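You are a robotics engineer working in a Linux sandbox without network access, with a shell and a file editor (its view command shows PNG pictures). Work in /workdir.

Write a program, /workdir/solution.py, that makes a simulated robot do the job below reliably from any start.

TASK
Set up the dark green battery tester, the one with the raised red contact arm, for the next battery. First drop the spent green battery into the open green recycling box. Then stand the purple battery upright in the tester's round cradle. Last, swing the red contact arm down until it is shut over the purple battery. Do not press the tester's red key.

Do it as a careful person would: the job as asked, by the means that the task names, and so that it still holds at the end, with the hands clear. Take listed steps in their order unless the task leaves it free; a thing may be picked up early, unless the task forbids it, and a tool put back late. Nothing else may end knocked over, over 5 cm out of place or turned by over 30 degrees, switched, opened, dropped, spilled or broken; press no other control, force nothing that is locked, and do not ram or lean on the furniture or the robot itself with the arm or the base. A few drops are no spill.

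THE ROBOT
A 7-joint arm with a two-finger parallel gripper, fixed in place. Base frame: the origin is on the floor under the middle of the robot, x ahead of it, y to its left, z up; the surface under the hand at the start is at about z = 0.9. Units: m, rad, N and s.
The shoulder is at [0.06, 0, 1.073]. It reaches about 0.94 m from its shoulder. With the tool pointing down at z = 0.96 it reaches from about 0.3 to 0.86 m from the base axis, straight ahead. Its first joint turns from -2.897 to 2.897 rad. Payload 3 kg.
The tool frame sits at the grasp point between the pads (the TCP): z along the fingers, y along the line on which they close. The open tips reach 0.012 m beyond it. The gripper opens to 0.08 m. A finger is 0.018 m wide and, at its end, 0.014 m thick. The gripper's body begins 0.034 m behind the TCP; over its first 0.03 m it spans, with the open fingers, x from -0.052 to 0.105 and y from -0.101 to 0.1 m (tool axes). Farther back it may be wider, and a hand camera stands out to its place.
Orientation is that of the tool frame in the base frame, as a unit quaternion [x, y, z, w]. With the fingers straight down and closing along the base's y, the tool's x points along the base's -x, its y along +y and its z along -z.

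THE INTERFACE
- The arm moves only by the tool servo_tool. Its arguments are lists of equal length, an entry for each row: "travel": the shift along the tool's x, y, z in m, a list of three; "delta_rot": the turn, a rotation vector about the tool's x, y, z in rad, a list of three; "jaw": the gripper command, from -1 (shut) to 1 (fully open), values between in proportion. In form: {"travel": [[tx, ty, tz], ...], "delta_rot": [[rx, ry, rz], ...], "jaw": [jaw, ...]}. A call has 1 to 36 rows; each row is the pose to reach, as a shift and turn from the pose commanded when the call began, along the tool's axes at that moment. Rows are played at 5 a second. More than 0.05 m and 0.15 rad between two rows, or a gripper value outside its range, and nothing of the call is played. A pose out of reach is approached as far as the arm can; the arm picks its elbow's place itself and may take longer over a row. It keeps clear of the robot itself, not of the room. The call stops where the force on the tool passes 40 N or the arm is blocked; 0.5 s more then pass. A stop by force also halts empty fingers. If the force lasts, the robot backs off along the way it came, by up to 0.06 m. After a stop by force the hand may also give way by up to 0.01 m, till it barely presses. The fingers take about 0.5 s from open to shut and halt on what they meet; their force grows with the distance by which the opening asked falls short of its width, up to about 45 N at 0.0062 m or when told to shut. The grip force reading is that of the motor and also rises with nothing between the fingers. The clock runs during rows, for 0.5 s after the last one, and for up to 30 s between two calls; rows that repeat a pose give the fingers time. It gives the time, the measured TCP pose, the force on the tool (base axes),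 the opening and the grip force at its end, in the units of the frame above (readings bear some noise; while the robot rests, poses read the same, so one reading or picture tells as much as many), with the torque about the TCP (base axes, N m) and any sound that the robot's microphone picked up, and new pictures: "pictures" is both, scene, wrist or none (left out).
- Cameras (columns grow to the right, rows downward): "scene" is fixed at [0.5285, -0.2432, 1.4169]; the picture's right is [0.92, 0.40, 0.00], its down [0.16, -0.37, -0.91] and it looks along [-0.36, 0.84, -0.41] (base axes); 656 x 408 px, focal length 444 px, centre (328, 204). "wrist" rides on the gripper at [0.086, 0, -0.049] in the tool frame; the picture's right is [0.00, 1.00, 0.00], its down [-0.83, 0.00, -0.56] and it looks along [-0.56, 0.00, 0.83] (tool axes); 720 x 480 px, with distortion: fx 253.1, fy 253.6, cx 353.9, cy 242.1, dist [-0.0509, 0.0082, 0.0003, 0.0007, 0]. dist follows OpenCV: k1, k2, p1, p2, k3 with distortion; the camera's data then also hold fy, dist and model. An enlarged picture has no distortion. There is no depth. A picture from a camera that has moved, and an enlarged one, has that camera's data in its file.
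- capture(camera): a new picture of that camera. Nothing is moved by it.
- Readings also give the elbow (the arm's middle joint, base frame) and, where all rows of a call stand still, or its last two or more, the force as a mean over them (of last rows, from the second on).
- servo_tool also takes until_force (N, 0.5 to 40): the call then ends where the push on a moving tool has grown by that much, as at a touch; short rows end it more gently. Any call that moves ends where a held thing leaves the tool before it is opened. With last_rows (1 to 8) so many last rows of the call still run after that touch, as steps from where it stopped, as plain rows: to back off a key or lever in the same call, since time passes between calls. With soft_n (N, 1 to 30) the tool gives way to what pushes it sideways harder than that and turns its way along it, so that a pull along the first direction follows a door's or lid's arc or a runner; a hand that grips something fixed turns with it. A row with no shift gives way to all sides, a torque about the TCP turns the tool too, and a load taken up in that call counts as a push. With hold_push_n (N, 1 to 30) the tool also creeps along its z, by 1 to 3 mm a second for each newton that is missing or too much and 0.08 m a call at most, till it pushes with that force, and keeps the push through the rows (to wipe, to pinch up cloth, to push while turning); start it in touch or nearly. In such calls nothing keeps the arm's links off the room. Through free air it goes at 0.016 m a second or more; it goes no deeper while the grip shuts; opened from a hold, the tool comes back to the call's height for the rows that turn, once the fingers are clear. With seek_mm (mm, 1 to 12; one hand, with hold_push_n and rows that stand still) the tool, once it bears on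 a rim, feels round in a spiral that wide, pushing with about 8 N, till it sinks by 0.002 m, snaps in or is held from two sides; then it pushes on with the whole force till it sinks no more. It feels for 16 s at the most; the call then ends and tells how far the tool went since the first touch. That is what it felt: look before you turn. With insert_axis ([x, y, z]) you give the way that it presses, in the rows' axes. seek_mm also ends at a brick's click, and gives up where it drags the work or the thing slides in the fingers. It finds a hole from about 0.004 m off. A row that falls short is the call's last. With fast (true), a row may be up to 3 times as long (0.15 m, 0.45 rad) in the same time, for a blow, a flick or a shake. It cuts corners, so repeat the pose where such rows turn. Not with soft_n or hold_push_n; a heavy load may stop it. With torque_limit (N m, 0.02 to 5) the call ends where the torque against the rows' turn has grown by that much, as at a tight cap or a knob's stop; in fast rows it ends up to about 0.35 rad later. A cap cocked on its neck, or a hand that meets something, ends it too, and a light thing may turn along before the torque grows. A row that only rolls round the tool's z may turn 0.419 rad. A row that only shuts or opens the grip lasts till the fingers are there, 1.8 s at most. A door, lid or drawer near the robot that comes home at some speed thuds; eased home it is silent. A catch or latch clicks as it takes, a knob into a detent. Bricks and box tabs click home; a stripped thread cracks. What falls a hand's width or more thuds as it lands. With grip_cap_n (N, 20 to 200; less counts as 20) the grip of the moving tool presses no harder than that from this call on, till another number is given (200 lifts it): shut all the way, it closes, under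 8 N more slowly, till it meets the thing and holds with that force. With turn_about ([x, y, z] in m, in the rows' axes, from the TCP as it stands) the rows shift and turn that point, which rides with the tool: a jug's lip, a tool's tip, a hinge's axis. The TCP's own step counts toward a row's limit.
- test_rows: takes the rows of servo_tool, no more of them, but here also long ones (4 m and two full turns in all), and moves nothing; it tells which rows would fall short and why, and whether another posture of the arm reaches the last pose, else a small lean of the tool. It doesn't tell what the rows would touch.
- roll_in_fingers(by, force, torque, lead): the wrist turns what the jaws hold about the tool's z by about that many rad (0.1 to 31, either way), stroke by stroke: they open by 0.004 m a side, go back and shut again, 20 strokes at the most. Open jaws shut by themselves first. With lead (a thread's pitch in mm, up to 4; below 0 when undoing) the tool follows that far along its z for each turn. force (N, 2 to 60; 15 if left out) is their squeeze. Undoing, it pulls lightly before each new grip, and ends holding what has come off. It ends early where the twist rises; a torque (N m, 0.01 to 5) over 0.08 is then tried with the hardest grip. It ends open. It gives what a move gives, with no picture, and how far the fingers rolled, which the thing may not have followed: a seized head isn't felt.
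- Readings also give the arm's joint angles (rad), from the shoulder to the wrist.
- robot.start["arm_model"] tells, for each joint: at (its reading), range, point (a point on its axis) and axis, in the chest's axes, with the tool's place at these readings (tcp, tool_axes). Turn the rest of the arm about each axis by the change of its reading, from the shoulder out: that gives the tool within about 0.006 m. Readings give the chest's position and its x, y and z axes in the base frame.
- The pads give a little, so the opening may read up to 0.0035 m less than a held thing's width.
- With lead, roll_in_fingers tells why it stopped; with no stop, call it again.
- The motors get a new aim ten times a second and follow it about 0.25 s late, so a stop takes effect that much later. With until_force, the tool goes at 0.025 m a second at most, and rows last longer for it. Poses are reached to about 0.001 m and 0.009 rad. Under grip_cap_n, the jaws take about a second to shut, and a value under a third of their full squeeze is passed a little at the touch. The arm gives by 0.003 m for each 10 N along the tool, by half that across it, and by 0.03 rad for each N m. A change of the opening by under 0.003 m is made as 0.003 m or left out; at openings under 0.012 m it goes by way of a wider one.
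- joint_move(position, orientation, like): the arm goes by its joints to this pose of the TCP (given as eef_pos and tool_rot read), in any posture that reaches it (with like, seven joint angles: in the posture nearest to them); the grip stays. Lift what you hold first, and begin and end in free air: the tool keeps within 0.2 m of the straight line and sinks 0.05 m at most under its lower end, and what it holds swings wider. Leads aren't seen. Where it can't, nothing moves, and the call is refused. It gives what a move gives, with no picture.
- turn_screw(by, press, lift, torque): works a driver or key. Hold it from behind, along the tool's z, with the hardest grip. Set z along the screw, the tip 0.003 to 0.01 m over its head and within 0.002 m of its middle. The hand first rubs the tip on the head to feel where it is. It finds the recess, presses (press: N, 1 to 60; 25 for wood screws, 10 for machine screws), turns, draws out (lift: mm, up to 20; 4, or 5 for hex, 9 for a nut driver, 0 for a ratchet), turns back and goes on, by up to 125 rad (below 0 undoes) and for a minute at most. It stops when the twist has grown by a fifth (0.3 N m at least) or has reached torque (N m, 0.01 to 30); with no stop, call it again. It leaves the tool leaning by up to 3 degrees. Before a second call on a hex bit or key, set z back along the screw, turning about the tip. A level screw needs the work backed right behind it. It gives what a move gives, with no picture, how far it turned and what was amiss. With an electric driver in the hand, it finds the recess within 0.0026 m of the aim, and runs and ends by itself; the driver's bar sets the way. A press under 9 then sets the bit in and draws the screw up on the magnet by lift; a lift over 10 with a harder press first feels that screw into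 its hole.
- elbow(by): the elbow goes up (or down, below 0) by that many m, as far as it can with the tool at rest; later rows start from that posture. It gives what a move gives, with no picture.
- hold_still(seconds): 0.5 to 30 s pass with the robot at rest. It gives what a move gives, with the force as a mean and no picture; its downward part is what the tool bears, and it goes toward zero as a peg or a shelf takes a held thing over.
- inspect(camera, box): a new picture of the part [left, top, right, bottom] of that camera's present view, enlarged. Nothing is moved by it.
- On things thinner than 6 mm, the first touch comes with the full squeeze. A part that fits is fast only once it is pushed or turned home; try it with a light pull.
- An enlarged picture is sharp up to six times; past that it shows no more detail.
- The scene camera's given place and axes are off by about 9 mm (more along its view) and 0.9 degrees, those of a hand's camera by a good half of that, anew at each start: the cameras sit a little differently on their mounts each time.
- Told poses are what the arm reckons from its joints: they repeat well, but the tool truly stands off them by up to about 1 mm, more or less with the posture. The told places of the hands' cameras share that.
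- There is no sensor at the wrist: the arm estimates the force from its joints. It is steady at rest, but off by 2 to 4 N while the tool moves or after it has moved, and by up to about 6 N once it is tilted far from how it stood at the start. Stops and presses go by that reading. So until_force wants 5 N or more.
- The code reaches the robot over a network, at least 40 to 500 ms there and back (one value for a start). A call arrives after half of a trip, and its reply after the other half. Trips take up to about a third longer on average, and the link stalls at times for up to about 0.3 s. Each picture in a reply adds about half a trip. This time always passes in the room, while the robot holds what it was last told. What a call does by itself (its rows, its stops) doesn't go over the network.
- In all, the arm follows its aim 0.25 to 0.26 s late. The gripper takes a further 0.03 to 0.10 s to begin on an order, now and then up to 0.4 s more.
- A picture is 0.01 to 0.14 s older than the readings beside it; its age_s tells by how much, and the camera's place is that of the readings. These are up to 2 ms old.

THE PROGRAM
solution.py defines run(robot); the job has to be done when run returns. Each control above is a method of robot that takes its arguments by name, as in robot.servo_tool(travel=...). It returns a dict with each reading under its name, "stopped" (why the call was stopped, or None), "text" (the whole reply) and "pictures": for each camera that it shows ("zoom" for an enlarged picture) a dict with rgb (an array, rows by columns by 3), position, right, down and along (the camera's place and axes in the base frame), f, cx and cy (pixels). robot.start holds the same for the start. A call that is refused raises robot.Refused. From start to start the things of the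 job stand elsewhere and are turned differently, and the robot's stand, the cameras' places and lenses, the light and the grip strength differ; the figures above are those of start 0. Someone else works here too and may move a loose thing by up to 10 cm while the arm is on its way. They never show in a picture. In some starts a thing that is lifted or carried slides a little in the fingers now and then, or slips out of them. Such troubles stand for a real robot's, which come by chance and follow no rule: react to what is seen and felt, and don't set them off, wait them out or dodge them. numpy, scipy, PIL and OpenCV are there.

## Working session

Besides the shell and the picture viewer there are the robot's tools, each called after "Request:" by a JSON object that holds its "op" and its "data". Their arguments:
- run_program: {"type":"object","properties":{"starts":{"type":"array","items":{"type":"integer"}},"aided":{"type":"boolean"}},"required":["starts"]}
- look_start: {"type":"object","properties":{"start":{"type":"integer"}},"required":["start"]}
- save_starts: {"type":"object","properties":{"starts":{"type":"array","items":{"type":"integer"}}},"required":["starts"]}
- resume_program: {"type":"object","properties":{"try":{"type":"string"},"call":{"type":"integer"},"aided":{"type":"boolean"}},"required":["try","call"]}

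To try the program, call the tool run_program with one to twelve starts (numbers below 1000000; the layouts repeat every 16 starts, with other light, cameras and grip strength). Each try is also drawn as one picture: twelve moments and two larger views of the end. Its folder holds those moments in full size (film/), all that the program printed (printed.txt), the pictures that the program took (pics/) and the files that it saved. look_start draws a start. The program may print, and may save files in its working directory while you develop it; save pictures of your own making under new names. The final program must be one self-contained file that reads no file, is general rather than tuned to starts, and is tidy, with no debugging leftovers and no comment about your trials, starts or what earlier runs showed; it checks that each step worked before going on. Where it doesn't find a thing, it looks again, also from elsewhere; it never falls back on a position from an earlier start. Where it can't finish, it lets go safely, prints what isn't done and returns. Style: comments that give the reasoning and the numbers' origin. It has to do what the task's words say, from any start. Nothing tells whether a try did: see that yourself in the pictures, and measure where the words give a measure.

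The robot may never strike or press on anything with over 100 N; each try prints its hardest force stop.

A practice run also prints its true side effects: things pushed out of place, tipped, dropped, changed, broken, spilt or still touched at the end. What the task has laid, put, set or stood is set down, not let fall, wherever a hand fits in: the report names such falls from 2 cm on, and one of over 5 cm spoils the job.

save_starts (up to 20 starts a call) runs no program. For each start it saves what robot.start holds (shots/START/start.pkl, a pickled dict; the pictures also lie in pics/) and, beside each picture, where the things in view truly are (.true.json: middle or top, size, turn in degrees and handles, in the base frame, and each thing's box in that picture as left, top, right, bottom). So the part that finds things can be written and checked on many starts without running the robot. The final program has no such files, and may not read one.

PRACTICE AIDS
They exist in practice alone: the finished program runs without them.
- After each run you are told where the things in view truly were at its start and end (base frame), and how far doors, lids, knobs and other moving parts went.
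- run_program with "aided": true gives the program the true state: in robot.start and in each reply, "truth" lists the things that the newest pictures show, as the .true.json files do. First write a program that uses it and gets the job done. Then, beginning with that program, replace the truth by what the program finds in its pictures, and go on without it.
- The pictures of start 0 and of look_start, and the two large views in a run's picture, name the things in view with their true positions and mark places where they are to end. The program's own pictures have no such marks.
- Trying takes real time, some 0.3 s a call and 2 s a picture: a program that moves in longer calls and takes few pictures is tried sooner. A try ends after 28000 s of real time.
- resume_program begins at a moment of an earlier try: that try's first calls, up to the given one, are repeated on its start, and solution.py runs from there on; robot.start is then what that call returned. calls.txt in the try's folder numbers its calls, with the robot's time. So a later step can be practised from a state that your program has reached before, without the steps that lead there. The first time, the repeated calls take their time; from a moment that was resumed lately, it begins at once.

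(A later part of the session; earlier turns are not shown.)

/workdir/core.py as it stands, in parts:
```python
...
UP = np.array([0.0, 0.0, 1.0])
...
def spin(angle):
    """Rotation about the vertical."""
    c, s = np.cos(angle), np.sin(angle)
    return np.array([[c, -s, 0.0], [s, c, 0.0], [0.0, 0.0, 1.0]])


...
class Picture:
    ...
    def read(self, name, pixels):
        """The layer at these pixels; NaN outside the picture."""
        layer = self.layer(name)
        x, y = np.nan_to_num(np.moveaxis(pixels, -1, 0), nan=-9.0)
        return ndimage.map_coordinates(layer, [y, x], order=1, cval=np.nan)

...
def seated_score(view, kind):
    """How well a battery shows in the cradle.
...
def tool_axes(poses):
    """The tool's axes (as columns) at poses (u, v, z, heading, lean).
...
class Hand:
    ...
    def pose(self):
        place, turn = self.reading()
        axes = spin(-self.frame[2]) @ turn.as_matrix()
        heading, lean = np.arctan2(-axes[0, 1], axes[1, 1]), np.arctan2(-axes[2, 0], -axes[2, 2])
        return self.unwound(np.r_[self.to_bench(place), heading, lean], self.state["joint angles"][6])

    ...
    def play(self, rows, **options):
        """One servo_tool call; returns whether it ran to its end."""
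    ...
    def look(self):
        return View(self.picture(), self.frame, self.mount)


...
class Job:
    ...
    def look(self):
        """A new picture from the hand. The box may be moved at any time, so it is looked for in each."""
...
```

View /workdir/runs/019_start14/film.png

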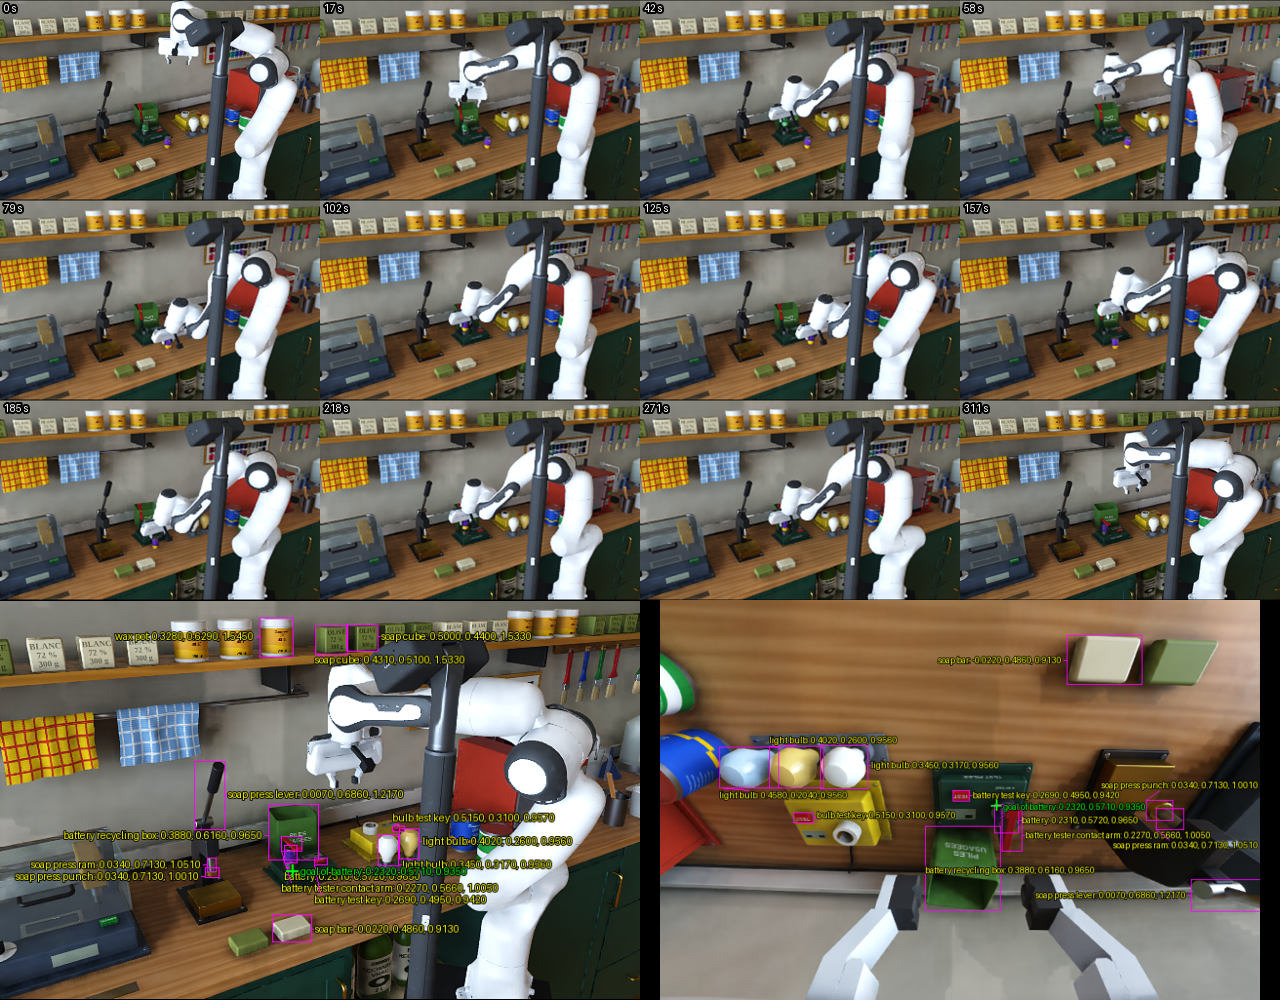

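```bash
cd /workdir && for s in 4 7 11 14 15 154; do echo == $s; grep -A9 '>swing' runs/019_start$s/log.txt | tail -3 | cut -c1-170; grep -A10 '>swing' runs/019_start$s/log.txt | tail -1 | cut -c1-170; done; sed -n '/>load_purple/,/>put_down/p' runs/019_start15/log.txt | cut -c1-200 | head -70
```

```text
== 4
    #150 servo r1 t 198.7 [0.0636 0.0001 1.081 0.0015 0.1535] F [0.2 -2.8 2.8] w 0.0239 g 17.5 q [0.7 0.2 0.6 1.9 -0.2 1 0.5]  
    #151 servo r20 t 203.4 [-0.0356 -0.0002 1.019 0.0016 0.1542] F [2.3 -3.1 2.5] w 0.0239 g 17.9 q [0.7 -0 0.6 2.3 -0.1 0.7 0.5]  
    #152 servo r7 t 205.6 [-0.0369 -0.0002 1.006 0.0016 0.1542] F [-0.1 -2.8 0] w 0.0239 g 17.8 q [0.7 -0 0.6 2.3 -0.1 0.7 0.5] STOP stopped in row 7: the force on the to
    #153 servo r1 t 206.7 [-0.0369 -0.0002 1.006 0.0016 0.1542] F [-0.4 -1.8 -0.6] w 0.0479 g 0.1 q [0.7 -0 0.6 2.3 -0.1 0.7 0.5]  
== 7
    #110 servo r1 t 117.8 [0.0631 -0.0007 1.081 -0.0048 0.1509] F [-0.6 -2.8 -0.1] w 0.0238 g 18.1 q [0.8 0.2 0.4 1.8 -0.2 1 0.5]  
    #111 servo r20 t 122.4 [-0.0356 -0.0004 1.019 -0.0021 0.1562] F [-0.1 -6.7 0.7] w 0.024 g 18.2 q [0.8 -0 0.4 2.3 -0.1 0.8 0.5]  
    #112 servo r7 t 124.3 [-0.0372 -0.0005 1.007 -0.0001 0.1462] F [1.1 -5.9 0.2] w 0.0238 g 18 q [0.8 0 0.4 2.3 -0.1 0.7 0.5] STOP stopped in row 7: the force on the too
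    #113 servo r1 t 126.2 [-0.0374 -0.0005 1.007 -0.0003 0.1472] F [0.2 -1.2 -1.3] w 0.0478 g 0.1 q [0.8 0 0.4 2.3 -0.1 0.7 0.5]  
== 11
    #103 servo r1 t 119.9 [0.0633 -0.0001 1.081 -0.0007 0.1491] F [0.3 0.1 -0.8] w 0.024 g 19.4 q [0.9 0.1 0.2 1.9 -0.1 1 0.4]  
    #104 servo r20 t 124.5 [-0.0357 0.0004 1.019 -0.005 0.1517] F [0.4 0.4 1.5] w 0.024 g 20 q [0.9 -0.1 0.3 2.3 -0.1 0.7 0.4]  
    #105 servo r7 t 126.6 [-0.0369 0.0006 1.006 -0.0052 0.1509] F [-0.4 0.2 1.5] w 0.024 g 19.1 q [0.9 -0.1 0.3 2.4 -0.1 0.7 0.4] STOP stopped in row 7: the force on the 
    #106 servo r1 t 127.6 [-0.0369 0.0006 1.006 -0.0052 0.1509] F [0.1 0.2 0.2] w 0.048 g 0 q [0.9 -0.1 0.3 2.4 -0.1 0.7 0.4]  
== 14
    #213 servo r1 t 294 [0.0639 -0.0003 1.081 0.0007 0.1517] F [1.8 0.3 -0.5] w 0.024 g 18.6 q [0.6 0.3 0.7 1.8 -0.3 1 0.6]  
    #214 servo r20 t 298.9 [-0.0358 0.0003 1.019 -0.0075 0.1536] F [2.5 -0 3.6] w 0.024 g 18.7 q [0.5 0.1 0.8 2.2 -0.2 0.8 0.7]  
    #215 servo r7 t 301.4 [-0.0373 0.0003 1.006 -0.0057 0.1509] F [2.7 0.3 1.9] w 0.024 g 18.8 q [0.6 0.1 0.8 2.2 -0.2 0.8 0.7] STOP stopped in row 7: the force on the to
    #216 servo r1 t 302.8 [-0.0375 0.0003 1.006 0.0032 0.1491] F [1.5 1.1 0.8] w 0.048 g 0.1 q [0.6 0.1 0.8 2.2 -0.2 0.8 0.7]  
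== 15
    #94 servo r1 t 110.7 [0.0631 0.0003 1.081 0.004 0.1498] F [-1.6 -1.1 0.6] w 0.0239 g 16.7 q [0.7 0.2 0.5 1.8 -0.2 1 0.5]  
    #95 servo r20 t 115.3 [-0.0359 -0.0005 1.019 0.0047 0.1536] F [-2 -1.8 2.6] w 0.0241 g 16.5 q [0.7 -0 0.5 2.3 -0.1 0.7 0.5]  
    #96 servo r7 t 117 [-0.0372 -0.0003 1.009 0.0066 0.1498] F [-1.3 0.7 -2.9] w 0.0239 g 16 q [0.7 -0 0.5 2.3 -0.1 0.7 0.5] STOP stopped in row 5: the force on the tool 
    #97 servo r1 t 118.1 [-0.0365 0.0004 1.01 -0.0023 0.1498] F [-0.9 -1.9 -1.1] w 0.0478 g 0.1 q [0.7 -0 0.5 2.3 -0.1 0.7 0.5]  
== 154
    #125 servo r1 t 165 [0.0638 0.0003 1.082 -0.0017 0.15] F [-0.3 -0.2 1.3] w 0.0241 g 17 q [1.5 0.4 -0.1 1.6 0.1 1 -0.2]  
    #126 servo r20 t 169.8 [-0.0358 -0.0003 1.019 0.004 0.1558] F [0.1 -0.6 2.7] w 0.0241 g 18 q [1.4 0.1 -0.1 2.1 0 0.8 -0.2]  
    #127 servo r7 t 172.1 [-0.0373 -0.0003 1.005 0.0055 0.1543] F [1.5 0.6 1.9] w 0.0241 g 17.6 q [1.4 0.1 -0 2.1 0.1 0.7 -0.2] STOP stopped in row 7: the force on the to
    #128 servo r1 t 173.3 [-0.0372 0 1.005 0.0051 0.1487] F [-0.4 -0 -0.3] w 0.0477 g 0 q [1.4 0.1 -0 2.1 0 0.7 -0.2]  
>load_purple
  >pick purple B([-0.1876 -0.288 0.93] ax [0 0 1])
    >grip purple B([-0.1876 -0.288 0.93] ax [0 0 1])
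      >plan_grasp purple B([-0.1876 -0.288 0.93] ax [0 0 1])
      =plan_grasp ([-0.1876 -0.288 0.94 0 0], 0.054) (0.3s)
      #52 servo r1 t 56 [0.1774 -0.1113 1.1 -0.0016 0.2979] F [-1.3 -0.4 -1.5] w 0.0529 g 0 q [1 0.3 0 1.6 -0.1 0.9 0.2]  
      >travel [-0.1876 -0.288 0.995 0 0]
        #54 servo r16 t 61.2 [-0.1878 -0.288 0.9949 -0.002 0.0008] F [-1.1 0.2 0.8] w 0.0529 g 0 q [0.8 -0.6 -0.2 2.8 -0.1 0.9 -0.1]  
      =travel True (1.2s)
      >sight purple
        #55 PIC 12 wrist ery[0.1553 -0.0809 0.934] t0; box[0.1546 -0.0802 0.965] t0; ery[-0.1879 -0.29 0.93] t0; cr[-0.0007 0.0002]; arm 105.0
        =seated_score 0 (0.0s)
        =spot_battery (B([-0.1874 -0.2901 0.93] ax [0 0 1]), 0.8115) (0.1s)
      =sight B([-0.1874 -0.2901 0.93] ax [0 0 1]) (0.1s)
      #56 servo r6 t 64.4 [-0.1877 -0.29 0.9404 -0.002 0.0015] F [0.4 0.5 0.2] w 0.0529 g 0 q [0.8 -0.4 -0.2 2.9 -0.1 0.7 -0.1]  
      #57 servo r1 t 66 [-0.1877 -0.29 0.9404 -0.002 0.0015] F [-0.1 0.1 0.1] w 0.0329 g 26.8 q [0.8 -0.4 -0.2 2.9 -0.1 0.7 -0.1]  
    =grip True (1.6s)
    #58 servo r3 t 67.2 [-0.188 -0.2898 0.9651 -0.002 0.0015] F [-1.6 -0.2 -1.7] w 0.0329 g 27.9 q [0.8 -0.5 -0.2 2.9 -0.1 0.8 -0.1]  
  =pick True (1.6s)
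  >seat
    >cradle_heading
  =seat False (0.0s)
  >let_go
    >put_down
```

```bash
cd /workdir && sed -n '/>discard_green/,/=pick False/p' runs/019_start15/log.txt | cut -c1-200 | head -40; sed -n '/>discard_green/,/=pick False/p' runs/019_start7/log.txt | cut -c1-200 | head -30 | tail -18;  sed -n '/>load_purple/,/>put_down/p' runs/019_start14/log.txt | cut -c1-200 | sed -n '/>seat/,$p' | head -70
```

```text
>discard_green
  >find green
    >sight green
      #20 PIC 6 wrist ery[-0.0007 0.0002 0.965] t0; box[0.1546 -0.0802 0.965] t0; ery[-0.1879 -0.29 0.93] t0; cr[-0.0007 0.0002]; arm 105.0
      =seated_score 0.7464 (0.0s)
    =sight B([0 0 0.965] ax [0 0 1]) (0.0s)
  =find B([0 0 0.965] ax [0 0 1]) (0.0s)
  >pick green B([0 0 0.965] ax [0 0 1])
    >grip green B([0 0 0.965] ax [0 0 1])
      >plan_grasp green B([0 0 0.965] ax [0 0 1])
      =plan_grasp ([0 0 0.975 0 0.4], 0.054) (0.4s)
      #22 servo r1 t 21.2 [-0.0222 0.0001 1.026 0.0035 0.4033] F [-2.1 0.4 -0.3] w 0.054 g 0 q [1.2 -0.1 0.1 2.4 -0.4 0.5 0.7]  
      >travel [-0.0214 0 1.026 0 0.4]
        #24 servo r1 t 22.2 [-0.0209 -0.0002 1.026 0.0035 0.4033] F [-2.3 -1.1 -0.8] w 0.054 g 0.1 q [1.2 -0 0.1 2.4 -0.4 0.5 0.7]  
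      =travel True (0.0s)
      >sight green
        #25 PIC 7 wrist ery[-0.0007 0.0002 0.965] t0; box[0.1546 -0.0802 0.965] t0; ery[-0.1879 -0.29 0.93] t0; cr[-0.0007 0.0002]; arm 105.0
        =seated_score 0.7721 (0.0s)
      =sight B([0 0 0.965] ax [0 0 1]) (0.0s)
      #26 servo r6 t 25.2 [-0.0002 -0.0001 0.9749 0.0017 0.4035] F [-1.9 -0.1 -0.2] w 0.054 g 0.2 q [1.2 0.1 0 2.3 -0.5 0.4 0.8]  
      #27 servo r1 t 26.8 [-0.0002 -0.0001 0.9751 0.0027 0.3975] F [-1.5 0.8 -0.1] w 0.033 g 26.8 q [1.2 0.1 0 2.3 -0.5 0.4 0.8]  
    =grip True (0.5s)
    #28 servo r5 t 28.5 [-0.0004 -0.0002 1.021 0.0007 0.3994] F [-1.3 -1.4 -1.6] w 0.0227 g 0 q [1.1 0 0.1 2.3 -0.4 0.5 0.7]  
  =pick False (0.5s)
  =find B([0 0 0.965] ax [0 0 1]) (0.0s)
  >pick green B([0 0 0.965] ax [0 0 1])
    >grip green B([0 0 0.965] ax [0 0 1])
      >plan_grasp green B([0 0 0.965] ax [0 0 1])
      =plan_grasp ([0 0 0.975 0 0.4], 0.054) (0.5s)
      #22 servo r1 t 20.4 [-0.0218 -0.0002 1.026 0.0022 0.3999] F [1.5 -0.1 0.3] w 0.0541 g 0.2 q [0.8 -0.1 0.4 2.4 -0.3 0.5 0.7]  
      >travel [-0.0214 0 1.026 0 0.4]
        #24 servo r1 t 21.3 [-0.021 0 1.026 0.0022 0.3999] F [1.1 -0.5 -0.3] w 0.0541 g 0.2 q [0.8 -0.1 0.4 2.4 -0.3 0.5 0.7]  
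      =travel True (0.0s)
      >sight green
        #25 PIC 7 wrist ery[-0.001 -0.0003 0.965] t0; box[0.1402 -0.1688 0.965] t0; ery[-0.2133 -0.1415 0.93] t0; cr[-0.001 -0.0003]; arm 105.0
        =seated_score 0.7891 (0.0s)
      =sight B([0 0 0.965] ax [0 0 1]) (0.0s)
      #26 servo r6 t 24.2 [0.0002 -0.0003 0.9751 0.0021 0.4013] F [0.4 -1.8 0] w 0.0541 g 0 q [0.8 0.1 0.4 2.3 -0.5 0.4 0.8]  
      #27 servo r1 t 25.7 [0.0001 -0.0004 0.975 0.0021 0.4013] F [0.5 -1.8 1] w 0.033 g 25.6 q [0.8 0.1 0.4 2.3 -0.5 0.4 0.8]  
    =grip True (0.6s)
    #28 servo r5 t 27.4 [0.0001 -0.0007 1.02 0.0004 0.4001] F [0.7 -1.1 -0.8] w 0.0333 g 0.1 q [0.8 0 0.4 2.3 -0.4 0.5 0.7]  
  =pick False (0.6s)
  >seat
    >cradle_heading
    =cradle_heading 0 (0.0s)
    >travel [-0.1155 0 0.9696 0 0.4028]
      #56 servo r2 t 83.4 [-0.1156 0.0008 0.9696 -0.0021 0.4028] F [1.7 -0.7 -2.1] w 0.0323 g 37.2 q [1.1 -0.1 0.2 2.6 -0.6 0.4 1.1]  
    =travel True (0.7s)
    >gauge_held
      #57 PIC 13 wrist ery[0.1453 -0.0856 0.934] t0; box[0.1418 -0.0792 0.965] t0; ery[-0.1144 0.001 0.96] t0; cr[0.0002 0.0002]; arm 105.0
      =refine_purple (B([-0.1131 -0.0007 0.959] ax [0.017 -0.011 1]), 0.9082) (0.1s)
    >cradle_heading
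    =cradle_heading 0 (0.0s)
    >travel [-0.0027 0.0014 1.02 0 0.4196]
      #60 servo r7 t 88.3 [-0.0019 0.0011 1.02 -0.0005 0.4178] F [0.2 1.1 -1.1] w 0.0323 g 37.4 q [1.1 0.1 0.2 2.2 -0.4 0.5 0.9]  
    =travel True (0.7s)
    >gauge_held
      #61 PIC 14 wrist ery[0.1453 -0.0856 0.934] t0; box[0.1418 -0.0792 0.965] t0; ery[-0.0012 0.0016 1.01] t1; cr[0.0002 0.0002]; arm 105.0
      =refine_purple (B([0.0001 0.0001 1.009] ax [0.001 -0.005 1]), 0.919) (0.1s)
    #62 servo r3 t 90.8 [-0.0021 0.0014 1.003 -0.0007 0.4153] F [-0.1 -0.2 0] w 0.0323 g 38.3 q [1.1 0.1 0.2 2.2 -0.5 0.5 0.9]  
    >gauge_held
      #63 PIC 15 wrist ery[0.1453 -0.0856 0.934] t0; box[0.1418 -0.0792 0.965] t0; ery[-0.0012 0.0016 0.994] t1; cr[0.0002 0.0002]; arm 105.0
      =refine_purple (B([0.0001 0.0004 0.9928] ax [0.001 -0.005 1]), 0.9196) (0.1s)
    #64 servo r9 t 93.7 [-0.0017 0.0015 0.9947 -0.0007 0.4153] F [-0.8 -1.3 2.1] w 0.0323 g 38.1 q [1.1 0.1 0.2 2.3 -0.5 0.5 0.9] STOP stopped in row 5: the force on the tool changed by as much as was
    #65 PIC 16 wrist ery[0.1453 -0.0856 0.934] t0; box[0.1418 -0.0792 0.965] t0; ery[-0.0005 0.0023 0.985] t1; cr[0.0002 0.0002]; arm 105.0
    =seated_score 0 (0.0s)
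    #66 servo r3 t 96.1 [-0.0022 0.0011 1.02 -0.0029 0.4147] F [0.5 -0.8 -1.1] w 0.0323 g 37.6 q [1.1 0.1 0.2 2.2 -0.4 0.5 0.9]  
    >gauge_held
      #67 PIC 17 wrist ery[0.1453 -0.0856 0.934] t0; box[0.1418 -0.0792 0.965] t0; ery[-0.0012 0.0016 1.01] t1; cr[0.0002 0.0002]; arm 105.0
      =refine_purple (B([-0 0.0003 1.009] ax [0.002 -0.005 1]), 0.9206) (0.1s)
    #68 servo r2 t 98.7 [-0.0025 0.0007 1.003 0.0054 0.4202] F [0.2 -0.2 -1.4] w 0.0323 g 38 q [1.1 0.1 0.2 2.3 -0.5 0.5 0.9]  
    >gauge_held
      #69 PIC 18 wrist ery[0.1453 -0.0856 0.934] t0; box[0.1418 -0.0792 0.965] t0; ery[-0.0005 0.0009 0.994] t1; cr[0.0002 0.0002]; arm 105.0
      =refine_purple (B([-0.0005 -0.0007 0.9932] ax [-0.002 -0.001 1]), 0.9218) (0.1s)
    #70 servo r10 t 101.8 [-0.0025 0.0015 0.9948 0.0032 0.4208] F [0.6 0.2 0.7] w 0.0321 g 37.9 q [1.1 0.1 0.2 2.3 -0.5 0.5 0.9] STOP stopped in row 6: the force on the tool changed by as much as was 
    #71 PIC 19 wrist ery[0.1453 -0.0856 0.934] t0; box[0.1418 -0.0792 0.965] t0; ery[-0.0012 0.0016 0.985] t0; cr[0.0002 0.0002]; arm 105.0
    =seated_score 0 (0.0s)
    #72 servo r3 t 104.1 [-0.0022 0.0012 1.02 0.0032 0.4208] F [0.3 0.3 -2] w 0.0321 g 37.5 q [1.1 0.1 0.2 2.2 -0.5 0.5 0.9]  
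    >gauge_held
      #73 PIC 20 wrist ery[0.1453 -0.0856 0.934] t0; box[0.1418 -0.0792 0.965] t0; ery[-0.0012 0.0016 1.01] t0; cr[0.0002 0.0002]; arm 105.0
      =refine_purple (B([-0.0004 0.0001 1.009] ax [0.001 0.003 1]), 0.9184) (0.1s)
    #74 servo r3 t 106.7 [-0.0021 0.0009 1.004 0.0058 0.421] F [0.6 -1.1 -0.7] w 0.0321 g 37.8 q [1.1 0.1 0.2 2.3 -0.5 0.5 0.9]  
    >gauge_held
      #75 PIC 21 wrist ery[0.1453 -0.0856 0.934] t0; box[0.1418 -0.0792 0.965] t0; ery[-0.0012 0.0016 0.993] t0; cr[0.0002 0.0002]; arm 105.0
      =refine_purple (B([-0.0002 0.0002 0.9926] ax [0.001 0.002 1]), 0.9171) (0.1s)
    #76 servo r9 t 109.7 [-0.0017 0.0012 0.9945 -0.0041 0.4243] F [-0.3 -1.8 0.5] w 0.0321 g 37.5 q [1.1 0.1 0.2 2.3 -0.5 0.4 0.9] STOP stopped in row 6: the force on the tool changed by as much as wa
    #77 PIC 22 wrist ery[0.1453 -0.0856 0.934] t0; box[0.1418 -0.0792 0.965] t0; ery[-0.0005 0.0009 0.985] t0; cr[0.0002 0.0002]; arm 105.0
    =seated_score 0 (0.0s)
    #78 servo r3 t 112 [-0.002 0.0009 1.019 -0.0014 0.4227] F [0.4 -2 -3.8] w 0.0321 g 37.9 q [1.1 0.1 0.2 2.2 -0.5 0.5 0.9]  
    >gauge_held
      #79 PIC 23 wrist ery[0.1453 -0.0856 0.934] t0; box[0.1418 -0.0792 0.965] t0; ery[-0.0005 0.0009 1.01] t0; cr[0.0002 0.0002]; arm 105.0
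      =refine_purple (B([0.0001 -0.0003 1.009] ax [0.001 -0.006 1]), 0.911) (0.1s)
    #80 servo r2 t 114.6 [-0.0016 0.0006 1.003 -0.0016 0.4246] F [0.6 -1.6 -1.6] w 0.0321 g 37.8 q [1.1 0.1 0.2 2.3 -0.5 0.5 0.9]  
    >gauge_held
      #81 PIC 24 wrist ery[0.1453 -0.0856 0.934] t0; box[0.1418 -0.0792 0.965] t0; ery[-0.0005 0.0009 0.994] t0; cr[0.0002 0.0002]; arm 105.0
      =refine_purple (B([0.0004 -0.0006 0.9929] ax [0.002 -0.002 1]), 0.9106) (0.1s)
    #82 servo r10 t 117.9 [-0.0017 0.001 0.9944 -0.0022 0.4224] F [0.2 -0.2 0.1] w 0.0321 g 38 q [1.1 0.1 0.2 2.3 -0.5 0.4 0.9] STOP stopped in row 7: the force on the tool changed by as much as was a
    #83 PIC 25 wrist ery[0.1453 -0.0856 0.934] t0; box[0.1418 -0.0792 0.965] t0; ery[-0.0005 0.0009 0.985] t0; cr[0.0002 0.0002]; arm 105.0
    =seated_score 0 (0.0s)
    #84 servo r3 t 120.2 [-0.0022 0.0013 1.019 -0.0017 0.425] F [-0.4 1 -1.5] w 0.0321 g 37.4 q [1.1 0.1 0.2 2.2 -0.5 0.5 0.9]  
    >gauge_held
      #85 PIC 26 wrist ery[0.1453 -0.0856 0.934] t0; box[0.1418 -0.0792 0.965] t0; ery[-0.0012 0.0016 1.01] t0; cr[0.0002 0.0002]; arm 105.0
      =refine_purple (B([-0.0001 0.0003 1.009] ax [0.009 0.006 1]), 0.9172) (0.1s)
  =seat False (3.7s)
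  >let_go
    >put_down
```

```bash
cd /workdir && cat > t_gauge.py <<'E'
import sys,glob,pickle,re
from core import *
rows=[]
for run in sorted(sum([glob.glob(f'runs/{r}_start*') for r in sys.argv[1:]],[])):
    try: P=pickle.load(open(run+'/log.pkl','rb'))
    except Exception: continue
    L=open(run+'/log.txt').read().split('\n'); out=[]
    for i,l in enumerate(L):
        if '>gauge_held' in l:
            m=re.search(r'PIC (\d+)',L[i+1]); k=int(m[1]); p=P[k]
            r=[x for x in L[i+2:i+5] if '=refine_purple' in x]
            if not r or not p['truth']: continue
            nums=[float(x) for x in re.findall(r'-?\d+\.?\d*(?:e-?\d+)?',r[0].split('(B(')[1])]
            est=np.array(nums[:3]); ax=np.array(nums[3:6])
            f=p['frame']; tb=lambda x: spin(-f[2])@(np.array(x)-[f[0],f[1],0])
            bats=[tb(t['centre']) for t in p['truth'] if t['name']=='battery']
            cr=[tb(t['top']) for t in p['truth'] if t['name']=='battery cradle']
            if not bats or not cr: continue
            b=min(bats,key=lambda b:np.linalg.norm(b-est))
            A=tool_axes(p['pose']); loc=(est-p['pose'][:3])@A; tl=(b-p['pose'][:3])@A
            if abs(p['pose'][0])<.03: out.append([*(est-b)[:2],loc[1],tl[1],*cr[0][:2],(ax@A)[1]])
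    if out:
        o=np.mean(out,0)*1000; rows.append(o); print(run[5:].ljust(14),len(out),'err',o[:2].round(1),'gauge y %.1f true y %.1f'%(o[2],o[3]),'cr',o[4:6].round(1),'ax y %.0f'%o[6])
R=np.array(rows); print('mean',R.mean(0).round(2),'sd',R.std(0).round(2))
print('miss now u,v rms',np.sqrt(((R[:,0]+R[:,4])**2).mean()),np.sqrt(((R[:,1]+R[:,5])**2).mean()),' v with y=0',np.sqrt(((R[:,3]-R[:,5])**2).mean()))
E
python3 t_gauge.py 010 012 013 014 015 016 017 018 019
```

```text
010_start0     8 err [-0.   0.4] gauge y 0.3 true y -0.2 cr [-0.3 -0.4] ax y 4
010_start1     2 err [-0.5 -0.5] gauge y -0.3 true y 0.2 cr [-0.1  0.3] ax y -8
010_start2     2 err [-1.6  0.5] gauge y 0.6 true y 0.1 cr [ 1.6 -0.6] ax y 7
010_start3     2 err [-0.6 -0.4] gauge y -0.6 true y -0.2 cr [-0.4 -0.5] ax y 4
010_start4     8 err [ 1.5 -0.5] gauge y -0.4 true y 0.1 cr [0.6 0.3] ax y 5
010_start6     2 err [-0.5 -0. ] gauge y -0.4 true y -0.4 cr [ 0.4 -0.5] ax y 5
013_start0     2 err [-0.7 -0.2] gauge y 0.1 true y 0.3 cr [-0.4  0.1] ax y 0
013_start12    2 err [ 0.5 -0. ] gauge y 0.2 true y 0.3 cr [-0.1 -0.9] ax y -5
013_start13    4 err [-0.1 -0.3] gauge y -0.5 true y -0.2 cr [-0.9  0.2] ax y -0
013_start4     2 err [ 0.7 -0.3] gauge y 0.2 true y 0.4 cr [ 1.1 -0. ] ax y 0
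013_start7     2 err [0.1 0.3] gauge y -0.1 true y -0.4 cr [-0.7  0.3] ax y -1
013_start8     4 err [-1.1 -1.2] gauge y -0.9 true y 0.3 cr [0.4 0.7] ax y 2
016_start122   2 err [-0.4  1.1] gauge y 0.1 true y -1.1 cr [ 0.5 -0.7] ax y 9
016_start298   2 err [-0.6 -1.3] gauge y -0.6 true y 0.6 cr [-0.2  0.9] ax y 7
016_start9     2 err [ 0.2 -0.4] gauge y -0.1 true y 0.3 cr [ 0.5 -0.7] ax y -17
019_start11    2 err [-0.2 -0.3] gauge y -0.5 true y -0.1 cr [0.6 0.1] ax y -7
019_start14    22 err [ 0.8 -1.3] gauge y -0.9 true y 0.4 cr [0.2 0.2] ax y -3
019_start15    2 err [-0.9 -0.7] gauge y -0.6 true y 0.2 cr [-0.7  0.2] ax y -6
019_start154   4 err [ 0.4 -1.3] gauge y -0.8 true y 0.5 cr [-1.1  0.2] ax y -4
019_start4     2 err [ 0.6 -0.9] gauge y -0.7 true y 0.2 cr [0.2 0.3] ax y 0
019_start7     2 err [ 0.1 -0.1] gauge y 0.0 true y 0.1 cr [-1.  -0.3] ax y 4
mean [-0.1  -0.35 -0.27  0.08  0.02 -0.04 -0.19] sd [0.72 0.62 0.42 0.37 0.67 0.47 6.07]
miss now u,v rms 0.9595591899393967 0.5967192111591338  v with y=0 0.4727275745518035
```

```bash
cd /workdir && sed -n 60,68p runs/019_start14/calls.txt | cut -c1-200; python3 - <<'E'
import pickle,numpy as np
P=pickle.load(open('runs/019_start14/log.pkl','rb')); p=P[16]
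open('solution.py','w').write(open('core.py').read()+f'''
def run(robot):
    job=Job(robot); hand=job.hand
    hand.frame=np.array({p['frame'].tolist()}); hand.mount=np.array({p['mount'].tolist()}); hand.opening=0.0
    print(hand.pose)
    down=-UP@tool_axes(hand.pose)
    ok=hand.play(hand.rows(hand.pose[None]), hold_push_n=8, seek_mm=4, insert_axis=down.tolist())
    print(ok, hand.pose, hand.state['text'])
    print(seated_score(job.look(),'purple'))
'''+open('devtail.py').read())
E
```

```text
60 88.3 s servo_tool
61 88.8 s capture
62 90.8 s servo_tool
63 91.3 s capture
64 93.7 s servo_tool
65 94.2 s capture
66 96.1 s servo_tool
67 96.7 s capture
68 98.7 s servo_tool
```

Request:
{"op": "resume_program", "data": {"try": "runs/019_start14", "call": 64, "aided": true}}

```text
start 14: the program ran to its end; ended at 100 s after 2 calls; force stops 0; side effects: cell is still touched; picture: runs/020_start14/film.png
truly, at the start (base frame, m): battery middle [0.232, 0.571, 0.965], turned -135.0 degrees; battery recycling box middle [0.388, 0.616, 0.965], turned -56.0 degrees; battery middle [0.173, 0.427, 0.93], turned -34.0 degrees; battery cradle top [0.232, 0.571, 0.935], turned -45.0 degrees; battery tester contact arm middle [0.271, 0.611, 1.052], turned to 105.0 degrees (shut 0.0, open 105.0); soap cube middle [0.431, 0.51, 1.533], turned -48.0 degrees; wax pot middle [0.328, 0.629, 1.545], turned -49.0 degrees; wax pot middle [0.245, 0.708, 1.545], turned -46.0 degrees; soap press lever middle [0.007, 0.686, 1.217], turned to -0.0 degrees (shut 0.0, open 55.0); light bulb middle [0.345, 0.317, 0.956], turned -135.0 degrees; battery test key middle [0.269, 0.495, 0.942], slid to -0.0 (shut 0.0, open 0.003); light bulb middle [0.402, 0.26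, 0.956], turned -135.0 degrees; soap cube middle [0.64, 0.304, 1.533], turned -44.0 degrees; wax pot middle [0.165, 0.789, 1.545], turned -41.0 degrees
truly, at the end (base frame, m): battery recycling box middle [0.388, 0.616, 0.965], turned -56.0 degrees; battery middle [0.232, 0.571, 0.965], turned -33.0 degrees; battery cradle top [0.232, 0.571, 0.935], turned -45.0 degrees; battery tester contact arm middle [0.271, 0.611, 1.052], turned to 105.0 degrees (shut 0.0, open 105.0); battery test key middle [0.269, 0.495, 0.942], slid to -0.0 (shut 0.0, open 0.003); soap press punch middle [0.034, 0.713, 1.001], slid to -0.0 (shut 0.0, open 0.01); soap press ram middle [0.034, 0.713, 1.051], slid to 0.0 (shut 0.0, open 0.037); soap bar middle [-0.022, 0.486, 0.913], turned -45.0 degrees; light bulb middle [0.345, 0.317, 0.956], turned -135.0 degrees; soap bar middle [-0.1, 0.564, 0.913], turned -45.0 degrees; soap press lever middle [0.007, 0.686, 1.217], turned to -0.0 degrees (shut 0.0, open 55.0); light bulb middle [0.402, 0.26, 0.956], turned -135.0 degrees; bulb test key middle [0.515, 0.31, 0.957], slid to -0.0 (shut 0.0, open 0.003); refill bottle middle [0.231, 0.434, 0.59], turned -44.0 degrees
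truly, parts that move: battery tester contact arm turns from 0 (shut) to 105 (open) degrees: 105 at the start, 105 to 105 on the way, 105 at the end; soap press lever turns from 0 (shut) to 55 (open) degrees: -0 at the start, -0 to -0 on the way, -0 at the end; battery test key slides from 0 (shut) to 3 (open) mm: -0 at the start, -0 to -0 on the way, -0 at the end; soap press ram slides from 0 (shut) to 37 (open) mm: 0 at the start, 0 to 0 on the way, 0 at the end; soap press punch slides from 0 (shut) to 10 (open) mm: -0 at the start, -0 to -0 on the way, -0 at the end; bulb test key slides from 0 (shut) to 3 (open) mm: -0 at the start, -0 to -0 on the way, -0 at the end
[-1.53120601e-03  1.63815251e-03  9.94700000e-01 -6.75107157e-04
  4.15278713e-01]
False [-8.36121651e-04 -2.04904122e-04  9.74800000e-01  4.36181938e-03
  4.12906017e-01] clock: 99.5
eef_pos: [0.2316, 0.57, 0.9748]
tool_rot: [-0.38, 0.902, 0.077, 0.19]
wrist_force: [0.6, 0.5, 0.7]
mean force: [1.26, -0.7, 5.49]
ft_torque: [-0.25, 0.25, 0.06]
width: 0.0321
grip_force: 38.1
joint angles: [1.107, 0.15, 0.173, 2.257, -0.55, 0.422, 0.946]
elbow: [0.105, 0.121, 1.3731]
joints allow a turn about the tool's z of: [1.222, -4.712]
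the tool went since the first touch: [0.0019, -0.0002, -0.0199]
chest position: [0.0002, -0.0001, 1.0729]
chest axes: [[1.0, 0.0, 0.0], [0.0, 1.0, 0.0], [0.0, 0.0, 1.0]]
stopped in row 1: it sank and bears again, or is held from two sides; the commanded pose is now the measured one
0.8818437457084656
```

```bash
cd /workdir && sed -n '/>box_has_battery/,/>load_purple/p' runs/019_start11/log.txt | grep -E 'PIC|box_contents|travel' | cut -c1-170 | head -40; cat pics.py; grep -h -A12 '>box_has_battery' runs/019_start{4,154}/log.txt | grep PIC | cut -c1-150
```

```text
    >travel [0.1783 -0.1352 1.1 0.0015 0.3]
    =travel True (0.7s)
    #40 PIC 10 wrist ery[0.1349 -0.1146 0.937] t38; box[0.1534 -0.1076 0.965] t0; ery[-0.1423 -0.1171 0.93] t0; cr[0.0006 0.0001]; arm 105.0
    =box_contents 0 (0.0s)
    >travel [0.1383 -0.0752 1.075 0.0015 0.2]
    =travel True (0.7s)
    #44 PIC 11 wrist ery[0.1349 -0.1146 0.937] t38; box[0.1534 -0.1076 0.965] t0; ery[-0.1423 -0.1171 0.93] t0; cr[0.0006 0.0001]; arm 105.0
    =box_contents 0 (0.0s)
    >travel [0.1383 -0.0752 1.075 0.0015 0.2]
    =travel True (0.0s)
    #48 PIC 12 wrist ery[0.1349 -0.1146 0.937] t38; box[0.1534 -0.1076 0.965] t0; ery[-0.1423 -0.1171 0.93] t0; cr[0.0006 0.0001]; arm 105.0
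    =box_contents 0 (0.0s)
      #49 PIC 13 wrist ery[0.1349 -0.1146 0.937] t38; box[0.1534 -0.1076 0.965] t0; ery[-0.1423 -0.1171 0.93] t0; cr[0.0006 0.0001]; arm 105.0
    >travel [0.126 -0.0754 1.174 -0.0009 0.2039]
    =travel False (0.0s)
    >travel [-0.18 0 1.12 -0.9 0.2]
    =travel True (2.0s)
      #52 PIC 14 wrist ery[0.1349 -0.1146 0.937] t38; box[0.1534 -0.1076 0.965] t0; ery[-0.1423 -0.1171 0.93] t0; cr[0.0006 0.0001]; arm 105.0
    >travel [-0.2 -0.33 1.12 1.2 0.2]
    =travel True (0.7s)
      #55 PIC 15 wrist ery[0.1349 -0.1146 0.937] t38; box[0.1534 -0.1076 0.965] t0; ery[-0.1423 -0.1171 0.93] t0; cr[0.0006 0.0001]; arm 105.0
    >travel [-0.2 -0.15 1.17 0 0]
    =travel True (0.6s)
      #59 PIC 16 wrist ery[0.1349 -0.1146 0.937] t38; box[0.1534 -0.1076 0.965] t0; ery[-0.1423 -0.1171 0.93] t0; cr[0.0006 0.0001]; arm 105.0
    >travel [-0.18 0.02 1.15 0.7 0.2]
    =travel True (0.6s)
      #62 PIC 17 wrist ery[0.1349 -0.1146 0.937] t38; box[0.1534 -0.1076 0.965] t0; ery[-0.1423 -0.1171 0.93] t0; cr[0.0006 0.0001]; arm 105.0
    >travel [0.08 -0.24 1.1 1.3 0]
    =travel True (0.8s)
      #65 PIC 18 wrist ery[0.1349 -0.1146 0.937] t38; box[0.1534 -0.1076 0.965] t0; ery[-0.1423 -0.1171 0.93] t0; cr[0.0006 0.0001]; arm 105.0
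    >travel [0.06 0.06 1.12 -0.7 0]
    =travel True (0.8s)
      #68 PIC 19 wrist ery[0.1349 -0.1146 0.937] t38; box[0.1534 -0.1076 0.965] t0; ery[-0.1423 -0.1171 0.93] t0; cr[0.0006 0.0001]; arm 105.0
    >travel [-0.15 -0.08 1.22 0 0]
    =travel True (0.6s)
      #72 PIC 20 wrist ery[0.1349 -0.1146 0.937] t38; box[0.1534 -0.1076 0.965] t0; ery[-0.1423 -0.1171 0.93] t0; cr[0.0006 0.0001]; arm 105.0
    #73 PIC 21 scene box[0.1534 -0.1076 0.965] t0; ery[-0.1423 -0.1171 0.93] t0; cr[0.0006 0.0001]; arm 105.0
import sys,pickle,cv2,numpy as np
# pics.py cols width run:idx,idx ...
cols,w=int(sys.argv[1]),int(sys.argv[2]); ims=[]
for a in sys.argv[3:]:
    run,idx=a.split(':'); L=pickle.load(open(f'runs/{run}/log.pkl','rb'))
    for k in idx.split(','):
        e=L[int(k)]; im=cv2.resize(e['pic']['rgb'][...,::-1],(w,w*2//3),interpolation=cv2.INTER_AREA)
        cv2.putText(im,f"{run[4:]}:{k}",(3,14),0,.45,(0,255,255)); ims.append(im)
while len(ims)%cols: ims.append(ims[0]*0)
cv2.imwrite('v/a.png',np.vstack([np.hstack(ims[k:k+cols]) for k in range(0,len(ims),cols)]))
    #39 PIC 9 wrist ery[0.1337 -0.1718 0.938] t38; box[0.1542 -0.1626 0.965] t0; ery[-0.2611 -0.3138 0.93] t0; cr[0.0002 0.0003]; arm 105.0
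    #43 PIC 10 wrist ery[0.1337 -0.1718 0.938] t38; box[0.1542 -0.1626 0.965] t0; ery[-0.2611 -0.3138 0.93] t0; cr[0.0002 0.0003]; arm 105.0
    #44 PIC 9 wrist ery[0.1279 -0.0001 0.938] t39; box[0.1479 0.004 0.965] t0; ery[-0.2917 -0.2594 0.93] t0; cr[-0.0011 0.0002]; arm 105.0
    #48 PIC 10 wrist ery[0.1279 -0.0001 0.938] t39; box[0.1479 0.004 0.965] t0; ery[-0.2917 -0.2594 0.93] t0; cr[-0.0011 0.0002]; arm 105.0
```

```bash
cd /workdir && python3 pics.py 2 640 019_start11:10,11 019_start4:9,10
```

```text
(no output)
```

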